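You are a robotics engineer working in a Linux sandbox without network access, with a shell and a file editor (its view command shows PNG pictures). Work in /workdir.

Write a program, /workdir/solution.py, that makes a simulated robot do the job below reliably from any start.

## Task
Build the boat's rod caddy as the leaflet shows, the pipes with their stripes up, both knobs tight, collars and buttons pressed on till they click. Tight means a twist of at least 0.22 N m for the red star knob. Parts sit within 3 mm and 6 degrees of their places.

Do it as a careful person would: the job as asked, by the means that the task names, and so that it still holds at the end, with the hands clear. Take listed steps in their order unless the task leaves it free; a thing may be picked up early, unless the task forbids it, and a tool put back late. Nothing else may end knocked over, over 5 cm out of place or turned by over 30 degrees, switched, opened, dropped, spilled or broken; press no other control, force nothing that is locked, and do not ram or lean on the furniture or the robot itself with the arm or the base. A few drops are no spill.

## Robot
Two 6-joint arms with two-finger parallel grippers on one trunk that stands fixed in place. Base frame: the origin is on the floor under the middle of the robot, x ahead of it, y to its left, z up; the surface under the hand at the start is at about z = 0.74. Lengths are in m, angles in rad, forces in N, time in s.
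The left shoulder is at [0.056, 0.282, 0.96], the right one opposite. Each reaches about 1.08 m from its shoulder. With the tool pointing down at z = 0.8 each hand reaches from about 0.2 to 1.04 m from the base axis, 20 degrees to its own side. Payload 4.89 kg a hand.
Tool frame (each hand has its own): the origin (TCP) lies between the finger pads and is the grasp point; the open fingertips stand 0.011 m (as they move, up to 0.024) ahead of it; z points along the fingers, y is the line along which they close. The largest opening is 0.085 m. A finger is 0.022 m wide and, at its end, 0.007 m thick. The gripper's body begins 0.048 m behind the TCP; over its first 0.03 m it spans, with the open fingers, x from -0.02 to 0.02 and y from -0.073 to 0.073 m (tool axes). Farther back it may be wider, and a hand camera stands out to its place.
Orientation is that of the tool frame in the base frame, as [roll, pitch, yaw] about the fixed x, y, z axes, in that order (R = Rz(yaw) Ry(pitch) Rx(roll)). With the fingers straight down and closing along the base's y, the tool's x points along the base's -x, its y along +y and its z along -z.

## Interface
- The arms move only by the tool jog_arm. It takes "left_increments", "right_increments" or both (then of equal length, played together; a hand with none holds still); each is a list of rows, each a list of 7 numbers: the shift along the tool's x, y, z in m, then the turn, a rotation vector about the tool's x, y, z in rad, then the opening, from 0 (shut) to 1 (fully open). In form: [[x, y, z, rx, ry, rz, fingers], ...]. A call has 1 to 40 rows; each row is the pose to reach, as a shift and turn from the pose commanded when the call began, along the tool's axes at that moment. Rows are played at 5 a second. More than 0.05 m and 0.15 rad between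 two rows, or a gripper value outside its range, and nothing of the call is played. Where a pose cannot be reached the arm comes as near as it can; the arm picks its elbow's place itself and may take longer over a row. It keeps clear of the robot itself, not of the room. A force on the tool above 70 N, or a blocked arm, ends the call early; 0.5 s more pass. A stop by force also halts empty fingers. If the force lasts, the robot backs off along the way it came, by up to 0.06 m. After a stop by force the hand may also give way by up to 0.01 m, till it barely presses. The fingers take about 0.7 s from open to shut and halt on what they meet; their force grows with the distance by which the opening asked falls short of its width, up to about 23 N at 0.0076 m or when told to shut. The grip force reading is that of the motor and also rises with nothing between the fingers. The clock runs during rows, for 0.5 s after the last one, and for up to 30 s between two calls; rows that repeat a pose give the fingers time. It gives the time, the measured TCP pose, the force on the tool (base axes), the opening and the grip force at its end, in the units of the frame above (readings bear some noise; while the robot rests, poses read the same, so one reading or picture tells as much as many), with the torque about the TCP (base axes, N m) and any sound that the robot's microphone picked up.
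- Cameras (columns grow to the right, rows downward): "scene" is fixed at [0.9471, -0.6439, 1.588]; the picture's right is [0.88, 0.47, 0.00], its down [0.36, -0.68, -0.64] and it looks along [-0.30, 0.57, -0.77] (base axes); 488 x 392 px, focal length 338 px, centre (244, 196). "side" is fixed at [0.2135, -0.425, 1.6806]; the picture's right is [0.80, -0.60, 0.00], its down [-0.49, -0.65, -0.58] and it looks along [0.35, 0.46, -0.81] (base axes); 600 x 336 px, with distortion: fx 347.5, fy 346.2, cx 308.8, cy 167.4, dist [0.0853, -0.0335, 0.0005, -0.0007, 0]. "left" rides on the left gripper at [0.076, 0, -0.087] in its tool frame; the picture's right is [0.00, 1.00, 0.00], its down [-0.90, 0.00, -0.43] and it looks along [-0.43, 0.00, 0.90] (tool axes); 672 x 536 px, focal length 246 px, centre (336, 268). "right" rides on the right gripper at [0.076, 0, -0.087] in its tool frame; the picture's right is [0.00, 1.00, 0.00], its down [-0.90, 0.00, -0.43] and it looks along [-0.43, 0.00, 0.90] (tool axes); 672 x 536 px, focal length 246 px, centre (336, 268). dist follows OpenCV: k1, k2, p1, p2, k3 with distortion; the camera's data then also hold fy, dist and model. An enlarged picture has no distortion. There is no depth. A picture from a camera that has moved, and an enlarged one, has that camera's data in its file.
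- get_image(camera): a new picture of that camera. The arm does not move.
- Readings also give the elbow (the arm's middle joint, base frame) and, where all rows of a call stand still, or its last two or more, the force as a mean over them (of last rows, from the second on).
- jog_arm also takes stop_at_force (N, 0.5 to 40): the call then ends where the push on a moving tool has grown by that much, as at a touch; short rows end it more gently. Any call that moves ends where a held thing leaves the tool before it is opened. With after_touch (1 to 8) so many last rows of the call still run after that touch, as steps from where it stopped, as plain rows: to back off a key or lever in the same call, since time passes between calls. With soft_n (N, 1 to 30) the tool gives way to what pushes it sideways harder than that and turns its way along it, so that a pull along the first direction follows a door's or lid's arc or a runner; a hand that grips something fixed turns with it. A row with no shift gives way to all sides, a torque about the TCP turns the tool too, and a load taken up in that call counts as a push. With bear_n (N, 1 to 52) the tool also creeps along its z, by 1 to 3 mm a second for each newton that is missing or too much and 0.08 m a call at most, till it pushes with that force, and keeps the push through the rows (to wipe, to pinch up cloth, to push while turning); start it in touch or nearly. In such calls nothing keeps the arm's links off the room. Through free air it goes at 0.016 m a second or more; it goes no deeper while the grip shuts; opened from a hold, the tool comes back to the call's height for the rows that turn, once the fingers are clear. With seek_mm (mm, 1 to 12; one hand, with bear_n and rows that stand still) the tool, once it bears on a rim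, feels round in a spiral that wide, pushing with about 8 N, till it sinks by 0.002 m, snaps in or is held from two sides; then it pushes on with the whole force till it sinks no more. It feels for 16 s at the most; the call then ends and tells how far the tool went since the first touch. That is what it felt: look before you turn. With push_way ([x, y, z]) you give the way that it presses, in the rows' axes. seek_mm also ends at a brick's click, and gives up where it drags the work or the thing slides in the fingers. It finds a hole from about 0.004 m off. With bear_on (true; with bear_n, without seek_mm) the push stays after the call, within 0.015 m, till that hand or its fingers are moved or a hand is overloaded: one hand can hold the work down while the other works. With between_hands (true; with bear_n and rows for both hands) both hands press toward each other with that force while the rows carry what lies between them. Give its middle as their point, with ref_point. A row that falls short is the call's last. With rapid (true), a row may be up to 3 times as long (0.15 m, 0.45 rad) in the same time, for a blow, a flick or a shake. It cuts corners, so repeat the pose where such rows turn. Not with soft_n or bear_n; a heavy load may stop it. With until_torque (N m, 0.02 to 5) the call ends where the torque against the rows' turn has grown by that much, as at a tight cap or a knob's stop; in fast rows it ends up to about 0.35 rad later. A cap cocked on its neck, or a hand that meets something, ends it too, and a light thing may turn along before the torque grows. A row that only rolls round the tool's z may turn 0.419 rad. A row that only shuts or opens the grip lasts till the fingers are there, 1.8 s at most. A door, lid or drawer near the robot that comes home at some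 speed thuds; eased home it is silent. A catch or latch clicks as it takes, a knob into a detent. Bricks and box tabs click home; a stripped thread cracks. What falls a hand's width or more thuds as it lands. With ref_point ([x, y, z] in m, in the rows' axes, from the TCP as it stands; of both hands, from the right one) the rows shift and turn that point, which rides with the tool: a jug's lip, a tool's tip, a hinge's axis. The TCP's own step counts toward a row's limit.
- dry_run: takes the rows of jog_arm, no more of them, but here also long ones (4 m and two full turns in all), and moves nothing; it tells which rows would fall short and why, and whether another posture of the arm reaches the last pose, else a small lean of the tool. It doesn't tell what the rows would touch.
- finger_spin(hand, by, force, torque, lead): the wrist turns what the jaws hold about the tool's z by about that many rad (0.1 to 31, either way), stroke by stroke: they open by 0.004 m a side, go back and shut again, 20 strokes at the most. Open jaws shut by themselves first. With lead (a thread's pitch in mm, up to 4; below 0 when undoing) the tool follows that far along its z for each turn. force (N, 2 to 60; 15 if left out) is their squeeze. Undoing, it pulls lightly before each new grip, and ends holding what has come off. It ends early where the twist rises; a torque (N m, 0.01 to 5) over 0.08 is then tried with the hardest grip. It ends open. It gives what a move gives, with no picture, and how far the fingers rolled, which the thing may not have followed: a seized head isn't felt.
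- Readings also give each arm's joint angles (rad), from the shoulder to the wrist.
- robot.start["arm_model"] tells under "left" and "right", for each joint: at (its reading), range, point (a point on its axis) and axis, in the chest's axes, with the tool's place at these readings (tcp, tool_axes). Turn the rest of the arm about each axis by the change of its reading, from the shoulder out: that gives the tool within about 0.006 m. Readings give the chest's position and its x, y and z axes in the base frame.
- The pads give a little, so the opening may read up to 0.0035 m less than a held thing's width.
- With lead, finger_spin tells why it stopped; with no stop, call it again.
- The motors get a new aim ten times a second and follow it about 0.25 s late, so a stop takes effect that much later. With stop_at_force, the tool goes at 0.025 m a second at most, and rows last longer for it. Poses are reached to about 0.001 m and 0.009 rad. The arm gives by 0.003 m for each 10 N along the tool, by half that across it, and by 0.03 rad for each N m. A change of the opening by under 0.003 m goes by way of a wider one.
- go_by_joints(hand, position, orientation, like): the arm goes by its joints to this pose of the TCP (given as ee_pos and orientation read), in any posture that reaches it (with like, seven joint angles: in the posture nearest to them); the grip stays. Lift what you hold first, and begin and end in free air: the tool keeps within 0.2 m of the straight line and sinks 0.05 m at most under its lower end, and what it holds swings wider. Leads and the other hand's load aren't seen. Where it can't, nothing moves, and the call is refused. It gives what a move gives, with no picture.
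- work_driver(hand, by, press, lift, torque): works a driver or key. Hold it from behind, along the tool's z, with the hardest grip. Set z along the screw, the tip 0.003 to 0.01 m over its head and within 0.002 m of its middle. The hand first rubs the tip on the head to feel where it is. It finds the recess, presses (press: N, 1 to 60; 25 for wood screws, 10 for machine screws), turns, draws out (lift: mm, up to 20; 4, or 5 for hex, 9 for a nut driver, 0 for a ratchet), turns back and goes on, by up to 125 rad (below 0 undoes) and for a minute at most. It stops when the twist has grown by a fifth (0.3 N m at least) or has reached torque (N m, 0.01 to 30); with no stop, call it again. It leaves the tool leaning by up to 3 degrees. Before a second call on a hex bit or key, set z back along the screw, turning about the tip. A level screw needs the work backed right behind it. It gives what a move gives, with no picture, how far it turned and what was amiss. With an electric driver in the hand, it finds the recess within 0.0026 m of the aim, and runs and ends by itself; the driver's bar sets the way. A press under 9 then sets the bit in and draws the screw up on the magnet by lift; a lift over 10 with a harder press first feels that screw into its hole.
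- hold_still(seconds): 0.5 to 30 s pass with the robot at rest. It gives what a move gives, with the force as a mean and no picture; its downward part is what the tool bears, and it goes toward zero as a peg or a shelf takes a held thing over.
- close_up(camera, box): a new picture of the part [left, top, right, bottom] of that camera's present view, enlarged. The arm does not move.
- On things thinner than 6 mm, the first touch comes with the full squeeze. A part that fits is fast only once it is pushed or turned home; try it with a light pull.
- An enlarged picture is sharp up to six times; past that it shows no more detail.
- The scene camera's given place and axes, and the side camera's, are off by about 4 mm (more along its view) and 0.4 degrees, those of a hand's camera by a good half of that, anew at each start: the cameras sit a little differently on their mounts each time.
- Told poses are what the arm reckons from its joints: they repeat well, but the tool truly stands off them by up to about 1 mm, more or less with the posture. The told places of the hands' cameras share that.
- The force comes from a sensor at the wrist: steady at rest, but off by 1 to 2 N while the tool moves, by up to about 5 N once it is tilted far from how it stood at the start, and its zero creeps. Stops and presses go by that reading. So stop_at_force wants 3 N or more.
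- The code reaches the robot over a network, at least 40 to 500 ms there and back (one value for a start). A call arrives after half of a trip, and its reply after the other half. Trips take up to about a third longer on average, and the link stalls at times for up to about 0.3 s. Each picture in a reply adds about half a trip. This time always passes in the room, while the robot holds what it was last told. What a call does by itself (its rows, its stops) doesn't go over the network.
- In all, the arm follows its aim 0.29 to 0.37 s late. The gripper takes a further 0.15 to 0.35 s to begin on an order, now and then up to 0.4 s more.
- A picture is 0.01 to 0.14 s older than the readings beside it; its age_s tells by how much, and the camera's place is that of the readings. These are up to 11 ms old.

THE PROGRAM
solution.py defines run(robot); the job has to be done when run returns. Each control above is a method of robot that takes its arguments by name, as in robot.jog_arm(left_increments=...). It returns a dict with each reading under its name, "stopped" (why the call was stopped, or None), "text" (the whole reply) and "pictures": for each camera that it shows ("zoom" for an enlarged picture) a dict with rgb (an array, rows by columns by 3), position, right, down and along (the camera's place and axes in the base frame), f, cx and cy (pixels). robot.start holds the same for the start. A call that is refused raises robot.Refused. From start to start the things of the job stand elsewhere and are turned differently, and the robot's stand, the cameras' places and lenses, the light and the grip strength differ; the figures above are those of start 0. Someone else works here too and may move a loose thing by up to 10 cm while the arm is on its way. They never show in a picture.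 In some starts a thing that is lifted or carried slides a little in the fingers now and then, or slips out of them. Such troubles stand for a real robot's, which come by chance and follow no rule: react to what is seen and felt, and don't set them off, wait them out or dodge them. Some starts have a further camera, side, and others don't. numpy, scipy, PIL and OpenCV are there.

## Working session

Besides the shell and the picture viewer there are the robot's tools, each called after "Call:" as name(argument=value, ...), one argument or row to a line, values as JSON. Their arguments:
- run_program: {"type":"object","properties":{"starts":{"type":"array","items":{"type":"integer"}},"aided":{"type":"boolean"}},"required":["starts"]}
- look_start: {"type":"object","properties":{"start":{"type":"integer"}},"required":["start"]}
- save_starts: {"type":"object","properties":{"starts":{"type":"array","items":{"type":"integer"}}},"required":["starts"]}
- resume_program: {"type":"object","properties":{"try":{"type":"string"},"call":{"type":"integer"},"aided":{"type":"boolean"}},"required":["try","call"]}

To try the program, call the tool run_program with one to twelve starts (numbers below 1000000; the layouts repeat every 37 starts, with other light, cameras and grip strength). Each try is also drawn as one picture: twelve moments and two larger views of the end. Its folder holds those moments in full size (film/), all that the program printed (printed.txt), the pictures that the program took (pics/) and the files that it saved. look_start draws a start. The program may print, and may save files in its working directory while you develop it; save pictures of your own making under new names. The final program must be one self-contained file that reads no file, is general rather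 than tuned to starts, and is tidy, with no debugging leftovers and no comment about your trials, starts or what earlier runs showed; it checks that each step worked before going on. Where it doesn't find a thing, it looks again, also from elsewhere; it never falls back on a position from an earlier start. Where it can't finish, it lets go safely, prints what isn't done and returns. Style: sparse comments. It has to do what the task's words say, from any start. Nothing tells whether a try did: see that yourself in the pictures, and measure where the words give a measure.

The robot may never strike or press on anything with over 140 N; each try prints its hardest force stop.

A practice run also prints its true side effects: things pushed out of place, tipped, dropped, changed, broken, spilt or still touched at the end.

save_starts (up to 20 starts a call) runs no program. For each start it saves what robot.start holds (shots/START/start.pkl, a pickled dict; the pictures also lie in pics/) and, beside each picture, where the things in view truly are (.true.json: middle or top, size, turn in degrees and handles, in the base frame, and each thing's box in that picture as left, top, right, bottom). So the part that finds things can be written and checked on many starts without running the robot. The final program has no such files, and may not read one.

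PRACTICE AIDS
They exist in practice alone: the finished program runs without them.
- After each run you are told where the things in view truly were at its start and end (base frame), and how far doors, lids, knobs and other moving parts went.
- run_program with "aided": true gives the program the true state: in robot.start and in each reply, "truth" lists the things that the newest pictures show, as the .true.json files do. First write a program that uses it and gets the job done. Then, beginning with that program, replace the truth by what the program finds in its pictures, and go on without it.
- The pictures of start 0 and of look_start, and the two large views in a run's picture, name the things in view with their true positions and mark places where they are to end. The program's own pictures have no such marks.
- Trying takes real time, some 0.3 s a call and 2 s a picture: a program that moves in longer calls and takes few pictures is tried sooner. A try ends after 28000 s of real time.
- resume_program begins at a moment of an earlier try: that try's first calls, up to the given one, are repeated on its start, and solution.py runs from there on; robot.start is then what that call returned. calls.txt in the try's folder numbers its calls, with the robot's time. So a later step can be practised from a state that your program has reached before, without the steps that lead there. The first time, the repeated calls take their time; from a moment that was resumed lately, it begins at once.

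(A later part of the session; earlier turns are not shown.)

Call:
run_program(
  starts=[20,21,22,23,24,25,26,27,28,29],
)

```text
start 20: the program ran to its end; ended at 1169 s after 466 calls; force stops 0; side effects: none; picture: runs/029_start20/film.png
truly, at the start (base frame, m): blue butt cup middle [0.843, -0.163, 0.754], turned 19.0 degrees; white rod pipe middle [0.848, 0.606, 0.822], turned 152.0 degrees; blue butt cup middle [0.734, -0.124, 0.754], turned 60.0 degrees; white rod pipe middle [0.922, 0.561, 0.822], turned -140.0 degrees; blue butt cup middle [0.739, -0.29, 0.754], turned -122.0 degrees; white rod pipe middle [0.991, 0.418, 0.822], turned 36.0 degrees; black post middle [1.056, -0.026, 0.782], turned 81.0 degrees; black post middle [0.764, -0.051, 0.782], turned 166.0 degrees; holed yoke board middle [0.987, 0.142, 0.746], turned -90.0 degrees; green pliers sheath middle [0.944, -0.29, 0.78], turned -150.0 degrees; orange lure cup middle [0.99, -0.177, 0.776], turned 89.0 degrees; flared collar middle [0.716, 0.404, 0.753], turned -179.0 degrees; yellow leash button middle [0.85, 0.531, 0.749], turned 9.0 degrees; flared collar middle [0.806, 0.418, 0.753], turned -173.0 degrees; yellow leash button middle [0.739, 0.199, 0.749], turned -10.0 degrees; flared collar middle [0.904, 0.462, 0.753], turned -44.0 degrees
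truly, at the end (base frame, m): blue butt cup middle [0.87, 0.117, 0.764], turned -56.0 degrees; white rod pipe middle [0.87, 0.192, 0.837], turned 136.0 degrees; blue butt cup middle [0.87, 0.191, 0.764], turned 29.0 degrees; white rod pipe middle [0.87, 0.116, 0.837], turned -95.0 degrees; blue butt cup middle [0.87, 0.266, 0.764], turned -18.0 degrees; white rod pipe middle [0.87, 0.266, 0.837], turned -69.0 degrees; black post middle [0.869, -0.059, 0.804], turned 67.0 degrees; black post middle [0.87, 0.342, 0.804], turned 164.0 degrees; holed yoke board middle [0.87, 0.141, 0.853], turned -90.0 degrees; green pliers sheath middle [0.869, 0.061, 0.833], turned -90.0 degrees; orange lure cup middle [0.869, 0.006, 0.835], turned 148.0 degrees; flared collar middle [0.87, 0.192, 0.917], turned 90.0 degrees; yellow leash button middle [0.827, 0.154, 0.772], turned -52.0 degrees; flared collar middle [0.87, 0.116, 0.917], turned -69.0 degrees; yellow leash button middle [0.826, 0.079, 0.771], turned -10.0 degrees; flared collar middle [0.87, 0.266, 0.917], turned -91.0 degrees

start 21: the program ran to its end; ended at 1143 s after 454 calls; force stops 0; side effects: none; picture: runs/029_start21/film.png
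truly, at the start (base frame, m): blue butt cup middle [0.684, -0.364, 0.754], turned 110.0 degrees; white rod pipe middle [0.893, 0.43, 0.822], turned -122.0 degrees; blue butt cup middle [0.647, -0.17, 0.754], turned 104.0 degrees; white rod pipe middle [0.642, 0.595, 0.822], turned -116.0 degrees; blue butt cup middle [0.668, -0.032, 0.754], turned -68.0 degrees; white rod pipe middle [0.653, 0.13, 0.822], turned 171.0 degrees; black post middle [0.829, -0.234, 0.782], turned -127.0 degrees; black post middle [0.751, -0.183, 0.782], turned -43.0 degrees; holed yoke board middle [0.882, 0.08, 0.746], turned -92.0 degrees; green pliers sheath middle [0.913, -0.251, 0.78], turned 173.0 degrees; orange lure cup middle [0.689, -0.257, 0.776], turned 150.0 degrees; flared collar middle [0.657, 0.49, 0.753], turned 139.0 degrees; yellow leash button middle [0.986, 0.26, 0.749], turned -18.0 degrees; flared collar middle [0.633, 0.351, 0.753], turned 96.0 degrees; yellow leash button middle [0.789, 0.435, 0.749], turned 21.0 degrees; flared collar middle [0.826, 0.538, 0.753], turned 146.0 degrees
truly, at the end (base frame, m): blue butt cup middle [0.769, 0.067, 0.764], turned -100.0 degrees; white rod pipe middle [0.768, 0.141, 0.837], turned 149.0 degrees; blue butt cup middle [0.769, 0.141, 0.764], turned 74.0 degrees; white rod pipe middle [0.769, 0.217, 0.837], turned -55.0 degrees; blue butt cup middle [0.769, 0.217, 0.764], turned -37.0 degrees; white rod pipe middle [0.769, 0.067, 0.837], turned -129.0 degrees; black post middle [0.768, -0.109, 0.804], turned -112.0 degrees; black post middle [0.769, 0.292, 0.804], turned -74.0 degrees; holed yoke board middle [0.769, 0.092, 0.853], turned -90.0 degrees; green pliers sheath middle [0.768, 0.011, 0.833], turned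 -90.0 degrees; orange lure cup middle [0.769, -0.044, 0.835], turned -135.0 degrees; flared collar middle [0.769, 0.217, 0.917], turned 168.0 degrees; yellow leash button middle [0.726, 0.179, 0.771], turned -109.0 degrees; flared collar middle [0.769, 0.067, 0.917], turned 127.0 degrees; yellow leash button middle [0.726, 0.029, 0.771], turned -25.0 degrees; flared collar middle [0.768, 0.141, 0.917], turned 58.0 degrees

start 22: the program ran to its end; ended at 1176 s after 462 calls; force stops 0; side effects: none; picture: runs/029_start22/film.png
truly, at the start (base frame, m): blue butt cup middle [0.852, -0.185, 0.754], turned 81.0 degrees; white rod pipe middle [0.712, 0.567, 0.822], turned 80.0 degrees; blue butt cup middle [0.61, -0.213, 0.754], turned -72.0 degrees; white rod pipe middle [0.593, 0.421, 0.822], turned -160.0 degrees; blue butt cup middle [0.608, -0.081, 0.754], turned 22.0 degrees; white rod pipe middle [0.669, 0.488, 0.822], turned -126.0 degrees; black post middle [0.931, 0.028, 0.782], turned -78.0 degrees; black post middle [0.758, -0.131, 0.782], turned -157.0 degrees; holed yoke board middle [0.837, 0.192, 0.746], turned -90.0 degrees; green pliers sheath middle [0.95, -0.116, 0.78], turned 49.0 degrees; orange lure cup middle [0.747, -0.201, 0.776], turned 159.0 degrees; flared collar middle [0.846, 0.604, 0.753], turned 75.0 degrees; flared collar middle [0.597, 0.319, 0.753], turned 73.0 degrees; yellow leash button middle [0.61, 0.138, 0.749], turned -178.0 degrees; flared collar middle [0.708, 0.645, 0.753], turned -67.0 degrees; yellow leash button middle [0.573, 0.239, 0.749], turned 111.0 degrees
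truly, at the end (base frame, m): blue butt cup middle [0.719, 0.168, 0.764], turned 158.0 degrees; white rod pipe middle [0.718, 0.243, 0.837], turned 50.0 degrees; blue butt cup middle [0.718, 0.317, 0.764], turned -12.0 degrees; white rod pipe middle [0.719, 0.167, 0.837], turned 95.0 degrees; blue butt cup middle [0.719, 0.242, 0.764], turned -39.0 degrees; white rod pipe middle [0.718, 0.317, 0.837], turned -96.0 degrees; black post middle [0.719, -0.008, 0.804], turned -108.0 degrees; black post middle [0.718, 0.392, 0.804], turned 126.0 degrees; holed yoke board middle [0.719, 0.192, 0.853], turned -90.0 degrees; green pliers sheath middle [0.719, 0.112, 0.833], turned 91.0 degrees; orange lure cup middle [0.718, 0.057, 0.835], turned -126.0 degrees; flared collar middle [0.718, 0.317, 0.917], turned -15.0 degrees; yellow leash button middle [0.676, 0.28, 0.771], turned -85.0 degrees; flared collar middle [0.718, 0.243, 0.917], turned -17.0 degrees; yellow leash button middle [0.676, 0.13, 0.771], turned 107.0 degrees; flared collar middle [0.719, 0.167, 0.917], turned 151.0 degrees

start 23: the program ran to its end; ended at 1283 s after 472 calls; force stops 0; side effects: none; picture: runs/029_start23/film.png
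truly, at the start (base frame, m): blue butt cup middle [0.691, 0.053, 0.754], turned 170.0 degrees; white rod pipe middle [0.992, 0.508, 0.822], turned 108.0 degrees; blue butt cup middle [0.676, -0.096, 0.754], turned -6.0 degrees; white rod pipe middle [0.711, 0.626, 0.822], turned -162.0 degrees; blue butt cup middle [0.876, -0.135, 0.754], turned 85.0 degrees; white rod pipe middle [0.824, 0.544, 0.822], turned -163.0 degrees; black post middle [0.912, -0.014, 0.782], turned -23.0 degrees; black post middle [0.924, -0.195, 0.782], turned -109.0 degrees; holed yoke board middle [0.93, 0.239, 0.746], turned -88.0 degrees; green pliers sheath middle [0.785, -0.052, 0.78], turned 9.0 degrees; orange lure cup middle [1.003, -0.173, 0.776], turned 177.0 degrees; flared collar middle [0.657, 0.307, 0.753], turned 159.0 degrees; yellow leash button middle [0.7, 0.174, 0.749], turned -153.0 degrees; flared collar middle [0.701, 0.478, 0.753], turned -85.0 degrees; yellow leash button middle [0.693, 0.419, 0.749], turned -74.0 degrees; flared collar middle [0.854, 0.713, 0.753], turned 153.0 degrees
truly, at the end (base frame, m): blue butt cup middle [0.818, 0.291, 0.764], turned -86.0 degrees; white rod pipe middle [0.818, 0.216, 0.837], turned -176.0 degrees; blue butt cup middle [0.819, 0.367, 0.764], turned 53.0 degrees; white rod pipe middle [0.818, 0.291, 0.837], turned 168.0 degrees; blue butt cup middle [0.818, 0.216, 0.764], turned -136.0 degrees; white rod pipe middle [0.819, 0.366, 0.837], turned -147.0 degrees; black post middle [0.818, 0.442, 0.804], turned 10.0 degrees; black post middle [0.818, 0.042, 0.804], turned -79.0 degrees; holed yoke board middle [0.818, 0.241, 0.853], turned -90.0 degrees; green pliers sheath middle [0.818, 0.162, 0.833], turned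 -90.0 degrees; orange lure cup middle [0.818, 0.106, 0.835], turned -124.0 degrees; flared collar middle [0.818, 0.216, 0.917], turned -127.0 degrees; yellow leash button middle [0.775, 0.329, 0.771], turned -153.0 degrees; flared collar middle [0.819, 0.366, 0.917], turned -161.0 degrees; yellow leash button middle [0.775, 0.254, 0.771], turned -149.0 degrees; flared collar middle [0.818, 0.291, 0.917], turned 28.0 degrees

start 24: the program ran to its end; ended at 1070 s after 454 calls; force stops 0; side effects: none; picture: runs/029_start24/film.png
truly, at the start (base frame, m): blue butt cup middle [0.635, -0.101, 0.754], turned -112.0 degrees; white rod pipe middle [0.746, 0.615, 0.822], turned -3.0 degrees; blue butt cup middle [0.736, -0.21, 0.754], turned 84.0 degrees; white rod pipe middle [0.645, 0.405, 0.822], turned 86.0 degrees; blue butt cup middle [0.664, -0.309, 0.754], turned -60.0 degrees; white rod pipe middle [0.68, 0.488, 0.822], turned -162.0 degrees; black post middle [0.642, -0.188, 0.782], turned 142.0 degrees; black post middle [0.988, -0.036, 0.782], turned -17.0 degrees; holed yoke board middle [0.882, 0.083, 0.746], turned -93.0 degrees; green pliers sheath middle [0.681, -0.398, 0.78], turned -9.0 degrees; orange lure cup middle [0.77, -0.329, 0.776], turned -80.0 degrees; flared collar middle [0.661, 0.278, 0.753], turned -78.0 degrees; yellow leash button middle [0.688, 0.114, 0.749], turned -89.0 degrees; flared collar middle [0.715, 0.395, 0.753], turned 99.0 degrees; yellow leash button middle [0.959, 0.223, 0.749], turned -122.0 degrees; flared collar middle [0.894, 0.474, 0.753], turned 88.0 degrees
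truly, at the end (base frame, m): blue butt cup middle [0.769, 0.066, 0.764], turned -83.0 degrees; white rod pipe middle [0.77, 0.142, 0.837], turned -34.0 degrees; blue butt cup middle [0.769, 0.216, 0.764], turned 159.0 degrees; white rod pipe middle [0.77, 0.217, 0.837], turned -34.0 degrees; blue butt cup middle [0.769, 0.142, 0.764], turned 75.0 degrees; white rod pipe middle [0.768, 0.066, 0.837], turned 93.0 degrees; black post middle [0.769, 0.292, 0.804], turned -172.0 degrees; black post middle [0.768, -0.108, 0.804], turned -32.0 degrees; holed yoke board middle [0.769, 0.092, 0.853], turned -90.0 degrees; green pliers sheath middle [0.769, 0.012, 0.833], turned 89.0 degrees; orange lure cup middle [0.768, -0.043, 0.835], turned 25.0 degrees; flared collar middle [0.768, 0.066, 0.917], turned -168.0 degrees; yellow leash button middle [0.726, 0.104, 0.772], turned -104.0 degrees; flared collar middle [0.77, 0.142, 0.917], turned -36.0 degrees; yellow leash button middle [0.726, 0.179, 0.772], turned -137.0 degrees; flared collar middle [0.77, 0.217, 0.917], turned 14.0 degrees

start 25: the program ran to its end; ended at 1295 s after 492 calls; force stops 0; side effects: none; picture: runs/029_start25/film.png
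truly, at the start (base frame, m): blue butt cup middle [0.655, -0.168, 0.754], turned 109.0 degrees; white rod pipe middle [0.643, 0.501, 0.822], turned 178.0 degrees; blue butt cup middle [0.624, -0.276, 0.754], turned 89.0 degrees; white rod pipe middle [0.656, 0.285, 0.822], turned 37.0 degrees; blue butt cup middle [0.698, -0.343, 0.754], turned -86.0 degrees; white rod pipe middle [0.899, 0.318, 0.822], turned -105.0 degrees; black post middle [0.698, -0.416, 0.782], turned 97.0 degrees; black post middle [0.961, -0.017, 0.782], turned -9.0 degrees; holed yoke board middle [0.883, 0.052, 0.746], turned -93.0 degrees; green pliers sheath middle [0.791, -0.446, 0.78], turned -45.0 degrees; orange lure cup middle [0.742, -0.247, 0.776], turned -67.0 degrees; flared collar middle [0.651, 0.022, 0.753], turned -133.0 degrees; yellow leash button middle [0.639, 0.126, 0.749], turned -8.0 degrees; flared collar middle [0.86, 0.406, 0.753], turned 143.0 degrees; yellow leash button middle [0.67, -0.082, 0.749], turned 105.0 degrees; flared collar middle [0.73, 0.417, 0.753], turned -102.0 degrees
truly, at the end (base frame, m): blue butt cup middle [0.77, 0.092, 0.764], turned -175.0 degrees; white rod pipe middle [0.77, 0.091, 0.837], turned 89.0 degrees; blue butt cup middle [0.77, 0.166, 0.764], turned 149.0 degrees; white rod pipe middle [0.769, 0.016, 0.838], turned 97.0 degrees; blue butt cup middle [0.769, 0.016, 0.764], turned -151.0 degrees; white rod pipe middle [0.771, 0.166, 0.837], turned 149.0 degrees; black post middle [0.77, 0.241, 0.804], turned 156.0 degrees; black post middle [0.769, -0.159, 0.804], turned -55.0 degrees; holed yoke board middle [0.77, 0.042, 0.853], turned -90.0 degrees; green pliers sheath middle [0.77, -0.039, 0.833], turned 90.0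 degrees; orange lure cup middle [0.77, -0.094, 0.835], turned -36.0 degrees; flared collar middle [0.77, 0.016, 0.918], turned -39.0 degrees; yellow leash button middle [0.727, -0.021, 0.771], turned 36.0 degrees; flared collar middle [0.771, 0.166, 0.917], turned 69.0 degrees; yellow leash button middle [0.727, 0.054, 0.771], turned 46.0 degrees; flared collar middle [0.77, 0.091, 0.917], turned 177.0 degrees

start 26: the program ran to its end; ended at 1221 s after 487 calls; force stops 0; side effects: none; picture: runs/029_start26/film.png
truly, at the start (base frame, m): blue butt cup middle [0.6, -0.023, 0.754], turned -78.0 degrees; white rod pipe middle [0.688, 0.46, 0.822], turned -84.0 degrees; blue butt cup middle [0.662, -0.283, 0.754], turned -67.0 degrees; white rod pipe middle [0.734, 0.556, 0.822], turned 157.0 degrees; blue butt cup middle [0.761, -0.116, 0.754], turned -20.0 degrees; white rod pipe middle [0.898, 0.499, 0.822], turned -180.0 degrees; black post middle [0.57, -0.103, 0.782], turned -141.0 degrees; black post middle [0.842, -0.108, 0.782], turned -53.0 degrees; holed yoke board middle [0.837, 0.192, 0.746], turned -90.0 degrees; green pliers sheath middle [0.84, -0.196, 0.78], turned 90.0 degrees; orange lure cup middle [0.667, -0.154, 0.776], turned 178.0 degrees; flared collar middle [0.596, 0.168, 0.753], turned 37.0 degrees; yellow leash button middle [0.595, 0.291, 0.749], turned 109.0 degrees; flared collar middle [0.847, 0.573, 0.753], turned -164.0 degrees; yellow leash button middle [0.942, 0.387, 0.749], turned -157.0 degrees; flared collar middle [0.65, 0.632, 0.753], turned 3.0 degrees
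truly, at the end (base frame, m): blue butt cup middle [0.719, 0.167, 0.764], turned -109.0 degrees; white rod pipe middle [0.719, 0.317, 0.837], turned -99.0 degrees; blue butt cup middle [0.719, 0.317, 0.764], turned 23.0 degrees; white rod pipe middle [0.719, 0.167, 0.837], turned 36.0 degrees; blue butt cup middle [0.719, 0.241, 0.764], turned -95.0 degrees; white rod pipe middle [0.719, 0.242, 0.837], turned 165.0 degrees; black post middle [0.72, 0.391, 0.804], turned -142.0 degrees; black post middle [0.717, -0.008, 0.804], turned -129.0 degrees; holed yoke board middle [0.719, 0.192, 0.853], turned -90.0 degrees; green pliers sheath middle [0.718, 0.112, 0.833], turned 90.0 degrees; orange lure cup middle [0.718, 0.057, 0.835], turned -108.0 degrees; flared collar middle [0.719, 0.242, 0.917], turned -54.0 degrees; yellow leash button middle [0.676, 0.204, 0.771], turned 33.0 degrees; flared collar middle [0.719, 0.317, 0.917], turned 121.0 degrees; yellow leash button middle [0.676, 0.279, 0.772], turned -142.0 degrees; flared collar middle [0.719, 0.167, 0.917], turned -132.0 degrees

start 27: the program ran to its end; ended at 1217 s after 472 calls; force stops 0; side effects: none; picture: runs/029_start27/film.png
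truly, at the start (base frame, m): blue butt cup middle [0.804, -0.293, 0.754], turned -144.0 degrees; white rod pipe middle [0.864, 0.388, 0.822], turned -144.0 degrees; blue butt cup middle [0.664, -0.286, 0.754], turned -101.0 degrees; white rod pipe middle [0.997, 0.425, 0.822], turned -55.0 degrees; blue butt cup middle [0.905, -0.176, 0.754], turned -73.0 degrees; white rod pipe middle [0.697, 0.597, 0.822], turned -144.0 degrees; black post middle [0.68, -0.162, 0.782], turned -50.0 degrees; black post middle [0.621, -0.226, 0.782], turned -116.0 degrees; holed yoke board middle [0.887, 0.092, 0.746], turned -90.0 degrees; green pliers sheath middle [0.626, -0.147, 0.78], turned -13.0 degrees; orange lure cup middle [0.747, -0.203, 0.776], turned -6.0 degrees; flared collar middle [0.669, 0.219, 0.753], turned -88.0 degrees; yellow leash button middle [0.63, 0.075, 0.749], turned 103.0 degrees; flared collar middle [0.734, 0.387, 0.753], turned -145.0 degrees; yellow leash button middle [0.647, 0.003, 0.749], turned 142.0 degrees; flared collar middle [0.808, 0.491, 0.753], turned 26.0 degrees
truly, at the end (base frame, m): blue butt cup middle [0.77, 0.067, 0.764], turned -114.0 degrees; white rod pipe middle [0.77, 0.141, 0.837], turned -84.0 degrees; blue butt cup middle [0.771, 0.217, 0.764], turned -56.0 degrees; white rod pipe middle [0.77, 0.067, 0.837], turned 64.0 degrees; blue butt cup middle [0.77, 0.142, 0.764], turned -88.0 degrees; white rod pipe middle [0.771, 0.217, 0.837], turned 111.0 degrees; black post middle [0.769, -0.108, 0.804], turned -20.0 degrees; black post middle [0.771, 0.292, 0.804], turned -162.0 degrees; holed yoke board middle [0.77, 0.092, 0.853], turned -90.0 degrees; green pliers sheath middle [0.769, 0.012, 0.833], turned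 -90.0 degrees; orange lure cup middle [0.77, -0.043, 0.835], turned 24.0 degrees; flared collar middle [0.77, 0.067, 0.917], turned 0.0 degrees; yellow leash button middle [0.727, 0.03, 0.772], turned 57.0 degrees; flared collar middle [0.771, 0.217, 0.917], turned -146.0 degrees; yellow leash button middle [0.727, 0.105, 0.771], turned -173.0 degrees; flared collar middle [0.77, 0.141, 0.917], turned -63.0 degrees

start 28: the program ran to its end; ended at 1526 s after 548 calls; force stops 0; side effects: none; picture: runs/029_start28/film.png
truly, at the start (base frame, m): blue butt cup middle [0.578, -0.291, 0.754], turned 76.0 degrees; white rod pipe middle [0.598, 0.051, 0.822], turned -167.0 degrees; blue butt cup middle [0.595, -0.169, 0.754], turned -68.0 degrees; white rod pipe middle [0.769, 0.352, 0.822], turned -103.0 degrees; blue butt cup middle [0.825, -0.403, 0.754], turned -40.0 degrees; white rod pipe middle [0.709, 0.496, 0.822], turned 72.0 degrees; black post middle [0.568, -0.359, 0.782], turned 20.0 degrees; black post middle [0.691, -0.251, 0.782], turned -38.0 degrees; holed yoke board middle [0.841, 0.026, 0.746], turned -90.0 degrees; green pliers sheath middle [0.592, -0.078, 0.78], turned -80.0 degrees; orange lure cup middle [0.946, -0.192, 0.776], turned 94.0 degrees; flared collar middle [0.691, 0.407, 0.753], turned -21.0 degrees; yellow leash button middle [0.952, 0.237, 0.749], turned 79.0 degrees; flared collar middle [0.889, 0.399, 0.753], turned -169.0 degrees; yellow leash button middle [0.568, 0.138, 0.749], turned 150.0 degrees; flared collar middle [0.595, 0.37, 0.753], turned 117.0 degrees
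truly, at the end (base frame, m): blue butt cup middle [0.721, 0.167, 0.764], turned 16.0 degrees; white rod pipe middle [0.72, 0.016, 0.837], turned -106.0 degrees; blue butt cup middle [0.72, 0.091, 0.764], turned -9.0 degrees; white rod pipe middle [0.721, 0.166, 0.837], turned -29.0 degrees; blue butt cup middle [0.72, 0.016, 0.764], turned -41.0 degrees; white rod pipe middle [0.72, 0.09, 0.837], turned -18.0 degrees; black post middle [0.721, 0.241, 0.804], turned 65.0 degrees; black post middle [0.72, -0.159, 0.804], turned -38.0 degrees; holed yoke board middle [0.72, 0.041, 0.853], turned -90.0 degrees; green pliers sheath middle [0.72, -0.039, 0.833], turned -90.0 degrees; orange lure cup middle [0.719, -0.094, 0.835], turned -172.0 degrees; flared collar middle [0.72, 0.016, 0.917], turned -111.0 degrees; yellow leash button middle [0.677, 0.129, 0.771], turned 20.0 degrees; flared collar middle [0.721, 0.166, 0.917], turned 115.0 degrees; yellow leash button middle [0.677, 0.054, 0.772], turned -44.0 degrees; flared collar middle [0.72, 0.09, 0.917], turned 28.0 degrees

start 29: the program ran to its end; ended at 1833 s after 789 calls; force stops 0; side effects: none; picture: runs/029_start29/film.png
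truly, at the start (base frame, m): blue butt cup middle [0.714, -0.2, 0.754], turned -148.0 degrees; white rod pipe middle [0.687, 0.433, 0.822], turned -137.0 degrees; blue butt cup middle [0.59, -0.152, 0.754], turned 132.0 degrees; white rod pipe middle [0.895, 0.508, 0.822], turned -47.0 degrees; blue butt cup middle [0.669, -0.292, 0.754], turned 128.0 degrees; white rod pipe middle [0.91, 0.237, 0.822], turned -60.0 degrees; black post middle [0.908, 0.12, 0.782], turned -83.0 degrees; black post middle [0.588, -0.021, 0.782], turned 0.0 degrees; holed yoke board middle [0.832, 0.224, 0.746], turned -89.0 degrees; green pliers sheath middle [0.747, -0.287, 0.78], turned 37.0 degrees; orange lure cup middle [0.79, -0.193, 0.776], turned -1.0 degrees; flared collar middle [0.594, 0.525, 0.753], turned -85.0 degrees; yellow leash button middle [0.597, 0.143, 0.749], turned 45.0 degrees; flared collar middle [0.765, 0.573, 0.753], turned -139.0 degrees; yellow leash button middle [0.559, 0.257, 0.749], turned -6.0 degrees; flared collar middle [0.598, 0.336, 0.753], turned 144.0 degrees
truly, at the end (base frame, m): blue butt cup middle [0.719, 0.267, 0.764], turned -87.0 degrees; white rod pipe middle [0.719, 0.268, 0.837], turned -112.0 degrees; blue butt cup middle [0.719, 0.117, 0.764], turned -153.0 degrees; white rod pipe middle [0.719, 0.118, 0.837], turned 27.0 degrees; blue butt cup middle [0.719, 0.192, 0.764], turned -157.0 degrees; white rod pipe middle [0.719, 0.192, 0.837], turned -60.0 degrees; black post middle [0.718, 0.342, 0.804], turned -39.0 degrees; black post middle [0.72, -0.058, 0.804], turned 17.0 degrees; holed yoke board middle [0.719, 0.142, 0.853], turned -90.0 degrees; green pliers sheath middle [0.72, 0.063, 0.833], turned 91.0 degrees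; orange lure cup middle [0.72, 0.007, 0.835], turned 97.0 degrees; flared collar middle [0.719, 0.118, 0.917], turned 140.0 degrees; yellow leash button middle [0.676, 0.08, 0.772], turned -104.0 degrees; flared collar middle [0.719, 0.268, 0.917], turned -109.0 degrees; yellow leash button middle [0.676, 0.23, 0.772], turned -65.0 degrees; flared collar middle [0.719, 0.192, 0.917], turned 54.0 degrees
```

```bash
cd /workdir && cmp solution.py dev/final_029.py && for s in 20 21 22 23 24 25 26 27 28 29; do echo "== $s"; cat runs/029_start$s/printed.txt | cut -c1-220 | head -20; done; ls runs/029_start20; head -5 runs/029_start20/calls.txt | cut -c1-300; cat dev/knobs.py
```

```text
== 20
== 21
== 22
== 23
== 24
== 25
== 26
== 27
== 28
== 29
calls.txt
film
film.png
pics
printed.txt
solution.py
1 3.8 s jog_arm
2 6.6 s jog_arm
3 6.7 s close_up
4 9.5 s jog_arm
5 9.7 s close_up
import glob,re,sys,numpy as np
for d in sorted(glob.glob(f'/workdir/runs/{sys.argv[1]}_*'),key=lambda d:int(d.split('start')[1])):
    out=[];cur=None
    for l in open(d+'/log.txt'):
        if '== knob' in l: cur=[]; out.append(cur); tot=0
        if 'stroke' in l: tot+=float(l.split()[2]); 
        if 'tighten' in l:
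            p=l.replace('[',' ').replace(']',' ').split(); 
            if not cur: cur.append('%.0f:'%tot)
            cur.append('%d'%round(100*(float(p[6])-float(p[3]))))
    g=max(float(x) for x in re.findall(r' g([0-9.]+)',open(d+'/trace.txt').read()))
    ins=[l for l in open(d+'/log.txt') if 'inspect' in l][0]
    sh=re.findall(r"\('(\w+)', (?:np.float64\()?([0-9.]+|None)",ins)
    print(d[-7:],g,' | '.join(' '.join(c) for c in out),' LOW',[(k,v) for k,v in sh if v=='None' or float(v)<.6])
```

View /workdir/runs/029_start29/film.png

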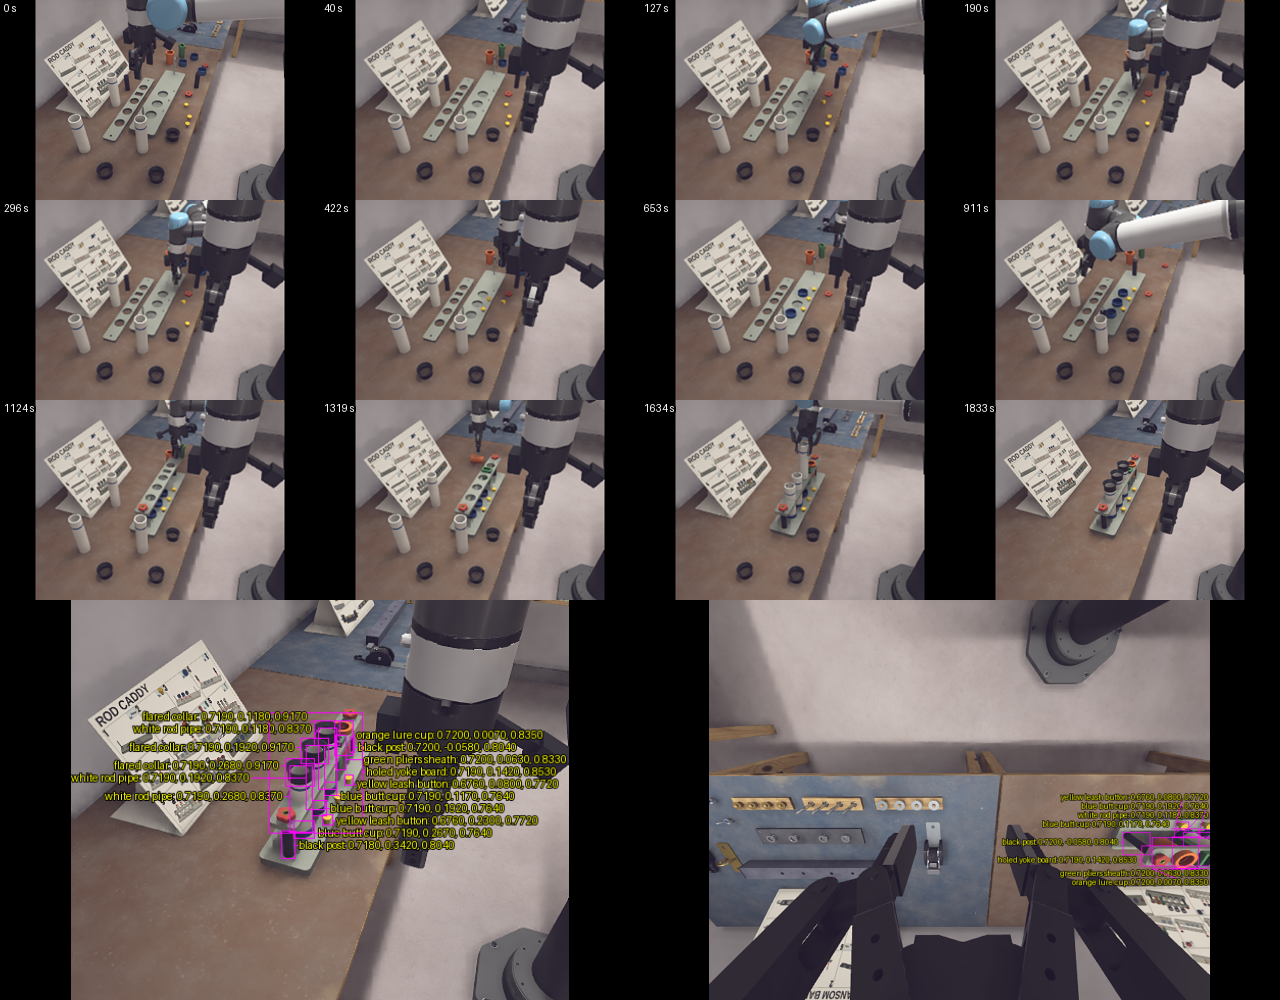

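```bash
cd /workdir && sed -n '/^class Job/,$p' solution.py | head -330
```

```text
class Job(Bench):
    def __init__(self, robot):
        super().__init__(robot)
        self.troubles = self.surprises = 0
        self.dice = np.random.default_rng(0)

    # ------------------------------------------------------------ planning

    def place_of(self, slot):
        return Place([spun(self.seat(slot), turn) for turn in like_turns(slot.kind)],
                     (slot.entry - slot.z) * MM, 0 if slot.kind == 'knob' else 0.45)

    def best_plan(self, options, place, things):
        """The cheapest plan whose way is free; after troubles, others get a chance too."""
        for plan in sorted(options, key=lambda plan: plan.cost + max(self.troubles - 1, 0) * self.dice.random())[:6]:
            if has_way(plan, place, things):
                return plan
        return None

    def choose(self, slots):
        """A part, a slot and a plan to fill it, such that the other parts of the kind fit the other slots best."""
        parts = self.loose(slots[0].kind)
        if not parts:
            raise Trouble(f'no {slots[0].kind} is to be seen')
        options = {pair: [] for pair in itertools.product(parts, slots)}
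        for part, arm in itertools.product(filter(stands, parts), self.arms):
            picks = pickups(arm, part, self.things)
            for slot in slots:
                options[part, slot] += plans(arm, part, picks, self.place_of(slot), self.things)

        def cost(pair):
            if apart(pair[0].pose, self.seat(pair[1])) < 0.01:
                return -8
            return min([plan.cost + 0.3 * (plan.arm is not self.busy) for plan in options[pair]] + [8])

        pairs = min((list(zip(parts, order)) for order in itertools.permutations(slots)),
                    key=lambda pairs: sum(map(cost, pairs)))
        for part, slot in sorted(pairs, key=cost):
            if not stands(part) or footing(part)[2, 3] > TABLE + 0.005:
                return part, slot, self.best_plan(options[part, slot], self.place_of(slot), self.things)
        for part, slot in sorted(pairs, key=cost):
            if plan := self.best_plan(options[part, slot], self.place_of(slot), self.things):
                return part, slot, plan
        return *min(pairs, key=cost), None

    def free_places(self, part, rest, near):
        """Places at roomy spots on the table, the nearest first, for a part that is to rest in the given way."""
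        radius = np.hypot(*apply(rest, part.shape.points)[:, :2].T).max()
        spots = AREA[::8, ::8][self.table[::8, ::8] > radius + 0.04]
        balls = np.c_[spots, np.tile([TABLE + 0.005, radius], (len(spots), 1))]
        room = clearance(balls[:, None], [thing for thing in self.things if thing is not part])[:, :-1].min(1)
        spots, room = spots[room > 0.025], room[room > 0.025]
        cost = np.linalg.norm(spots - near, axis=1) + 5 * (ROOMY - room) + np.maximum(spots[:, 0] - 0.75, 0)
        while cost.min(initial=np.inf) < np.inf:
            spot = spots[np.argmin(cost)]
            cost[np.linalg.norm(spots - spot, axis=1) < 0.06] = np.inf
            for yaws in [ALL_ROUND] if rest[2, 2] > 0.7 else ALL_ROUND[::3, None]:
                yield Place([upright(*spot, 0, yaw) @ rest for yaw in yaws], 0, 1.15)

    def moves(self, part, rest, near, things):
        """Plans that set a part down on the table, the nearest first."""
        picks = [(arm, pickups(arm, part, things, any_way=True)) for arm in self.arms]
        count = (25 if rest[2, 2] > 0.7 else 100) * any(some for _, some in picks)
        for place in itertools.islice(self.free_places(part, rest, near), count):
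            options = [plan for arm, some in picks for plan in plans(arm, part, some, place, things)]
            if plan := self.best_plan(options, place, things):
                yield plan

    def is_handy(self, part, slot, things):
        """Whether a part that stands can be fitted from where it is, or one that lies can be stood up."""
        if not stands(part):
            return any(self.moves(part, resting(part.kind, 0), footing(part)[:2, 3], things))
        return any(plans(arm, part, pickups(arm, part, things), self.place_of(slot), things) for arm in self.arms)

    def clearings(self, part, spots=()):
        """Plans that move aside what keeps the hands from a part, or what stands near one of the spots."""
        loose = [other for other in self.loose() if other is not part and other.kind != 'yoke']
        fixed = [thing for thing in self.things if thing not in loose]

        def choices(*others):
            return sum(len(pickups(arm, part, fixed + list(others), any_way=True)) for arm in self.arms)

        def hinders(other, within):
            return any(apart(other.pose, spot) < within for spot in spots) or choices(other) < most / 2

        most = choices()
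        for other in sorted(loose, key=lambda other: (choices(other), apart(other.pose, part.pose))):
            if hinders(other, 0.15):
                yield from (plan for plan in self.moves(other, present_rest(other), other.pose[:2, 3], self.things)
                            if not hinders(Thing(other.kind, plan.goal), 0.17))

    def ways_out(self, part, slot):
        """Plans that stand a part up or bring it to where it is handier, then such as make room for it."""
        seat, here, on_foot = self.seat(slot), footing(part), resting(part.kind, 0)

        def after(plan):
            moved = Thing(part.kind, plan.goal)
            return moved, slot, [moved if thing is part else thing for thing in self.things]

        if stands(part):
            yield from (plan for plan in self.moves(part, on_foot, seat[:2, 3], self.things)
                        if self.is_handy(*after(plan)))
        else:
            on_side = present_rest(part) if lies(part) else resting(part.kind, LYING[part.kind])
            if lies(part):
                yield from self.moves(part, on_foot, here[:2, 3], self.things)
            yield from (plan for plan in self.moves(part, on_side, here[:2, 3], self.things)
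                        if self.is_handy(*after(plan)))
        yield from self.clearings(part, [here, seat])

    def early_moves(self):
        """Plans that bring forward a part of a later step, which the growing caddy would shut off."""
        caddy = [thing for thing in self.things if thing.kind not in GRIPS]

        def shut_off(part):
            return sum(len(pickups(arm, part, caddy)) for arm in self.arms) < 3

        for step in STEPS:
            kind, near = step[0].kind, self.seat(step[0])[:2, 3]
            caddy += [Thing(kind, self.seat(slot)) for slot in step]
            if kind not in ('yoke', self.open_slots()[0].kind):
                for part in filter(shut_off, filter(stands, self.loose(kind))):
                    yield from (plan for plan in self.moves(part, resting(kind, 0), near, self.things)
                                if not shut_off(Thing(kind, plan.goal)))
                    yield from self.clearings(part)

    # ------------------------------------------------------------ handling

    def clear_of(self, part, stance, by):
        """The stance raised till the fingertips are well above the part, as far as the arm reaches."""
        rise = part.points()[:, 2].max() + by + 0.027 - stance[2]
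        return raised(stance, min(max(rise, 0.03), self.busy.ceiling(stance)))

    def wary_look(self, arm, box):
        view = arm.look(box)
        if self.surprises < 2 and changed(view, self.things, self.loose(), self.table):
            raise Surprise('something has been moved')
        return view

    def pick(self, plan):
        """Takes up a part. Returns False, with the hand still empty, if it turns out to rest in another way."""
        arm, part, hold = plan.arm, plan.part, plan.hold
        self.use(arm)
        arm.asked = arm.gape = hold.gape
        low = self.clear_of(part, stance_of(spun(part.pose, hold.turn) @ hold.tool), 0.03)
        rise = min(ABOVE_ALL - low[2], arm.ceiling(low))
        self.go(arm, raised(low, max(rise, 0)))
        if rise > 0:
            self.wary_look(arm, WHOLE_BOX)
            if not arm.creep(poses_of(low)[0]):
                raise Trouble(f'the hand met something over the {part.kind}')
        view = self.wary_look(arm, box_for(part.kind))
        quality = pinpoint(view, part, self.things)
        if part.kind not in ('post', 'yoke') and (turned := rests_otherwise(view, part, self.things, quality)):
            part.pose = turned.pose
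            return False
        if quality < BORNE_OUT:
            self.things.remove(part)
            raise Trouble(f'the {part.kind} is no longer there')
        part.pose = arm.origin = spun(part.pose, hold.turn)
        tool = part.pose @ hold.tool
        arm.settle(shifted(tool, UP * (low[2] - tool[2, 3])), MM, 2)
        if not arm.creep(tool):
            raise Trouble(f'the fingers met something on the way to the {part.kind}')
        arm.fingers(0)
        if abs(arm.opening - hold.width) > (0.0045 if stands(part) else 0.008):
            raise Trouble(f'the {part.kind} is not well in the fingers')
        arm.held, arm.width, self.surprises = part, arm.opening, 0
        arm.in_hand = np.linalg.inv(nudged(hold.tool, step_between(tool, arm.pose) * [1, 0, 1, 0, 1, 0]))
        if not arm.play([shifted(arm.aim, UP * rise) for rise in (0.002, 0.005, 0.009, 0.013)], stop_at_force=15):
            self.release(arm)
            raise Trouble(f'the {part.kind} is stuck')
        return True

    def release(self, arm):
        """Lets go and rises clear."""
        part, arm.held = arm.held, None
        arm.fingers(arm.gape if part.kind == 'yoke' else max(arm.gape - 0.004, arm.width + 0.008))
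        arm.aim = arm.pose
        above = poses_of(self.clear_of(part, stance_of(arm.pose), 0.025))[0]
        arm.play([shifted(arm.aim, UP * 0.003)] + arm.line(above, 0.015)[1:] + [above])

    def lower(self, arm, to, force, slow_at=()):
        """Lowers the held part till its foot is at a height or it meets something, slowly near the given heights."""
        foot = (arm.aim @ arm.in_hand)[2, 3]
        heights = [foot]
        while heights[-1] > to:
            slow = any(-0.003 < heights[-1] - height < 0.007 for height in (to + 0.002, *slow_at))
            heights.append(max(heights[-1] - (0.001 if slow else 0.005), to))
        arm.play([shifted(arm.aim, UP * (height - foot)) for height in heights[1:] + heights[-1:]], stop_at_force=force)

    def set_down(self, arm, goal):
        part = arm.held
        self.go(arm, raised(stance_of(goal @ np.linalg.inv(arm.in_hand)), HOVER + 0.006), 0)
        self.see_held(arm, arm.look(box_for(part.kind)))
        arm.settle(shifted(goal, UP * 0.008) @ np.linalg.inv(arm.in_hand), MM, 1)
        self.lower(arm, goal[2, 3] - 0.005, 3)
        self.release(arm)
        part.pose = goal

    def relocate(self, plan):
        if self.pick(plan):
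            self.set_down(plan.arm, plan.goal)

    def see_held(self, arm, view):
        """Fits how the part lies in the fingers: as it was taken, unless the picture shows that it has slid."""
        part = arm.held
        before = arm.pose @ arm.in_hand
        pivot = upright(*apply(arm.pose, UP * (fingertip(arm.opening) - 0.008)), heading(arm.pose))
        turn = 0 if like_turns(part.kind) is ALL_ROUND else 0.02
        near, best, enough = grid((0.002, 0.0004), (0.002, 0.0004)), (0, before), 0.75
        slid = grid((0.01, 0.0005), z=(0.018, 0.001), pitch=(0.21, 0.03)), 0.01, 0.02
        if part.kind == 'button':
            slid, enough = (grid((0.005, 0.0005), z=(0.008, 0.001)), 0.05, 0.02), 0.65
        # Held by a thin rim, a part may be cocked to either side.
        cocks = {'button': (0.2, -0.2), 'collar': (0.1, -0.1)}.get(part.kind, ())
        tilted = [(near + [0, 0, 0, cock, 0, 0], 0.05, 0.02) for cock in cocks] or [(near, 0.01, 0.02)]
        for steps, roll, pitch in [(near, 0, 0), *tilted, slid]:
            part.pose = before
            search([view], [part], self.things, pivot, steps)
            quality = refine([view], [part], self.things, pivot, (0.002, 0.001, 0.0005, roll, pitch, turn))
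            if quality > max(best[0] + 0.1, BORNE_OUT):
                best = quality, part.pose
            if best[0] > enough:
                break
        part.pose = best[1]
        arm.in_hand = np.linalg.inv(arm.pose) @ part.pose

    def aim_for(self, arm, slot):
        """Looks at the held part and its slot. Returns the pose in which it is to end."""
        view = arm.look(box_for(slot.kind))
        if not self.locate_caddy([view]):
            raise Trouble('the caddy is not where it was')
        self.see_held(arm, view)
        seat = self.seat(slot)
        if slot.kind == 'collar':
            pipe = next(part for other, part in self.fitted.items() if other.kind == 'pipe' and other.y == slot.y)
            refine([view], [pipe], self.things, pipe.pose, (0.0003, 0.0003, 0, 0.005, 0.005, 0))
            seat = shifted(seat, (apply(pipe.pose, UP * pipe.shape.height) - seat[:3, 3]) * [1, 1, 0])
        return spun(seat, heading(arm.held.pose) - heading(seat) if slot.kind == 'knob'
                    else nearest_turn(slot.kind, arm.held.pose, seat))

    def insert(self, arm, slot):
        """Brings the held part into its slot, feeling about where it meets a rim."""
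        part, drop = arm.held, (slot.entry - slot.z) * MM
        seat = self.aim_for(arm, slot)
        rims = [seat[2, 3] + drop] + [seat[2, 3] + 0.0235] * (slot.kind == 'pipe')
        slack = {'button': 0.006, 'collar': 0.008, 'knob': drop + 0.002}.get(slot.kind, 0.003)
        height = drop + 0.004
        for attempt, offset in enumerate(FEELING):
            goal = shifted(seat, [*offset, height])
            if height < drop - 0.02:
                # Already in the upper hole: swing the foot about it.
                swing = np.r_[0, 0, 0, offset[1], -offset[0], 0] / (drop - height)
                goal = move_about(frame(seat[:3, 3] + UP * (drop - 0.006)), swing) @ shifted(seat, UP * height)
            arm.settle(goal @ np.linalg.inv(arm.in_hand))
            self.lower(arm, seat[2, 3] - 0.002, 5 if slot.kind == 'knob' else 11, rims)
            height = part.pose[2, 3] - seat[2, 3]
            if height < slack:
                return
            height += 0.003
            if attempt in (0, 4):
                arm.play([shifted(arm.aim, UP * 0.003)] * 2)
                seat = self.aim_for(arm, slot)
        raise Trouble(f'the {slot.kind} does not go in')

    def press(self, arm, depth, force):
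        arm.play([shifted(arm.aim, -UP * down) for down in np.arange(0.0007, depth, 0.0007)], stop_at_force=force)

    def press_home(self, arm, part):
        """Presses on a part's top with the fingertips."""
        arm.asked = opening = 0.045 if part.kind == 'collar' else 0.004
        top = apply(part.pose, UP * part.shape.height)
        tools = poses_of([[*top[:2], top[2] + fingertip(opening) + 0.006, yaw, 0, 0] for yaw in ALL_ROUND])
        costs = awkwardness(arm, tools, 0.02, [thing for thing in self.things if thing is not part], opening)
        if costs.min() < np.inf:
            tool = tools[np.argmin(costs + 0.1 * abs(wrap(ALL_ROUND - heading(arm.pose))))]
            self.go(arm, raised(stance_of(tool), 0.014), 0)
            arm.settle(tool, MM / 2, 2)
            self.press(arm, 0.027, 40)
            arm.aim = arm.pose
            arm.play(arm.line(poses_of(self.clear_of(part, stance_of(tool), 0.025))[0], 0.015))

    def tighten(self, arm, zero):
        """Turns on in small steps till the wrist bears the twist. Returns the greatest twist that it felt."""
        twist = 0
        for _ in range(20):
            arm.turn(0.1, 0.06)
            twist = max(twist, arm.read('moment')[2] - zero)
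            if twist > TIGHT:
                arm.turn(0.1, 0.06)
                break
        return twist

    def screw(self, arm, slot):
        """Runs the held knob down its stud with a light grip and tightens it. Returns whether it is tight."""
        knob, lobe, tight = arm.held, np.pi / 5, False
        left, arm.held = knob.pose[2, 3] - self.seat(slot)[2, 3], None
        for _ in range(16):
            first = arm.roll
            free = arm.turn(2.9 - first, until_torque=0.12)
            sunk = np.clip((arm.roll - first) / (2 * np.pi) * THREAD_LEAD, 0, max(left, 0))
            left -= sunk
            arm.fingers(arm.width + 0.009)
            arm.turn(-((arm.roll + 2.9) // lobe) * lobe)
            arm.play([shifted(arm.aim, -UP * sunk)])
            zero = arm.read('moment')[2]
            arm.fingers(arm.width - 0.003 if free else 0)
            if tight := not free and self.tighten(arm, zero) > TIGHT_ENOUGH:
                break
        arm.held = knob
        return tight

    def is_seated(self, views, part, slot):
        quality, _ = self.in_slot(views, part, slot)
        error = part.pose[:3, 3] - self.seat(slot)[:3, 3]
        return quality > 0.4 and np.hypot(*error[:2]) < 0.0025 and abs(error[2]) < 0.004

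    def fit(self, slot, plan):
        arm, part = plan.arm, plan.part
        if not self.pick(plan):
            return
        self.go(arm, raised(stance_of(plan.goal @ np.linalg.inv(arm.in_hand)), self.place_of(slot).drop + HOVER), 0)
        arm.clicked, clicks = False, slot.kind in ('button', 'collar')
        self.insert(arm, slot)
        if clicks and not arm.clicked:
            self.press(arm, 0.012, 20 if slot.kind == 'button' else 12)
        fast = slot.kind != 'knob' or self.screw(arm, slot)
        self.release(arm)
        for _ in range(2):
```

```bash
cd /workdir && sed -n '/^class Job/,$p' solution.py | tail -n +331; awk '{print $4}' runs/029_start29/calls.txt | sort | uniq -c; awk 'NF>4' runs/029_start2*/calls.txt | head; ls runs/029_start29/pics | wc -l; ls runs/029_start29/pics | head -8; ls runs/029_start29/film
```

```text
            if clicks and not arm.clicked:
                self.press_home(arm, part)
        view = arm.look(box_for(slot.kind))
        self.locate_caddy([view])
        seated = self.is_seated([view], part, slot)
        if not (arm.clicked if clicks else fast and seated):
            raise Trouble(f'the {slot.kind} is not home')
        part.pose = spun(self.seat(slot), heading(part.pose) - heading(self.seat(slot)))
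        self.fitted[slot], self.troubles = part, 0

    def empty_hand(self):
        """Puts back what the working hand holds, and raises it."""
        arm = self.busy
        arm.aim = arm.pose
        if arm.held:
            try:
                if not arm.creep(shifted(arm.aim, UP * min(0.03, arm.ceiling(stance_of(arm.pose)))), 15):
                    raise Trouble(f'the {arm.held.kind} is stuck')
                self.set_down(arm, arm.origin)
            except Trouble:
                if arm.held:
                    arm.aim = arm.pose
                    self.lower(arm, TABLE - 0.005, 3)
                    self.release(arm)
        elif arm.gape:
            arm.fingers(min(arm.opening + 0.012, max(arm.gape, arm.opening)))
        arm.aim = arm.pose
        arm.play(arm.line(shifted(arm.aim, UP * min(0.08, arm.ceiling(stance_of(arm.pose))))))

    def advance(self):
        """Fits the next part, or makes a move that is needed first."""
        if not self.troubles and (plan := next(self.early_moves(), None)):
            return self.relocate(plan)
        part, slot, plan = self.choose(self.open_slots())
        if plan:
            return self.fit(slot, plan)
        if plan := next(self.ways_out(part, slot), None):
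            return self.relocate(plan)
        self.things.remove(part)
        raise Trouble(f'the {part.kind} can not be reached')

    def build(self):
        self.survey()
        mishap = False
        for _ in range(70):
            if not self.open_slots():
                return
            try:
                if mishap:
                    self.empty_hand()
                    self.look_again([self.busy.look(WHOLE_BOX)])
                    mishap = False
                self.advance()
            except Surprise:
                self.surprises, mishap = self.surprises + 1, True
            except Trouble as trouble:
                self.troubles, mishap = self.troubles + 1, True
                if self.troubles > 6:
                    raise

    def inspect(self):
        """Looks the caddy over. Returns the slots whose parts are not there; a collar vouches for its pipe."""
        arm, views = self.busy, []
        arm.asked, (x, y, _) = WIDEST, self.the('base').pose[:3, 3]
        for aside in (0.1, -0.1):
            self.go(arm, [*arm.towards([x - 0.14, y + aside * arm.side]), 1.05, 0, 0.1, 0], 1.05)
            views.append(arm.look(FAR_BOX))
        self.locate_caddy(views, 0.012)
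        shares = {slot: colour_share(views, part, self.things) for slot, part in self.fitted.items()
                  if slot.kind != 'pipe'}
        return [slot for slot, share in shares.items() if share is not None and share < 0.25]

    def finish(self):
        """Lets go, looks the work over, takes the hands away and tells what is not done."""
        undone = [slot for step in STEPS for slot in step if slot not in self.fitted]
        try:
            if undone and self.busy:
                self.empty_hand()
            if self.fitted:
                undone += self.inspect()
            if self.busy:
                self.park(self.busy)
        except Trouble as trouble:
            print('While clearing away:', trouble)
        if undone:
            print('Not done:', ', '.join(f'{slot.kind} at {slot.y:+g} mm' for slot in undone))


def run(robot):
    job = Job(robot)
    try:
        job.build()
    except (Trouble, robot.Refused, ValueError, cv2.error) as trouble:
        print('Stopped:', trouble)
    job.finish()
    162 close_up
    627 jog_arm
332
000_left.json
000_left.png
000_right.json
000_right.png
000_scene.json
000_scene.png
000_side.json
000_side.png
00_0s.png
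01_40s.png
02_127s.png
03_190s.png
04_296s.png
05_422s.png
06_653s.png
07_911s.png
08_1124s.png
09_1319s.png
10_1634s.png
11_1833s.png
```

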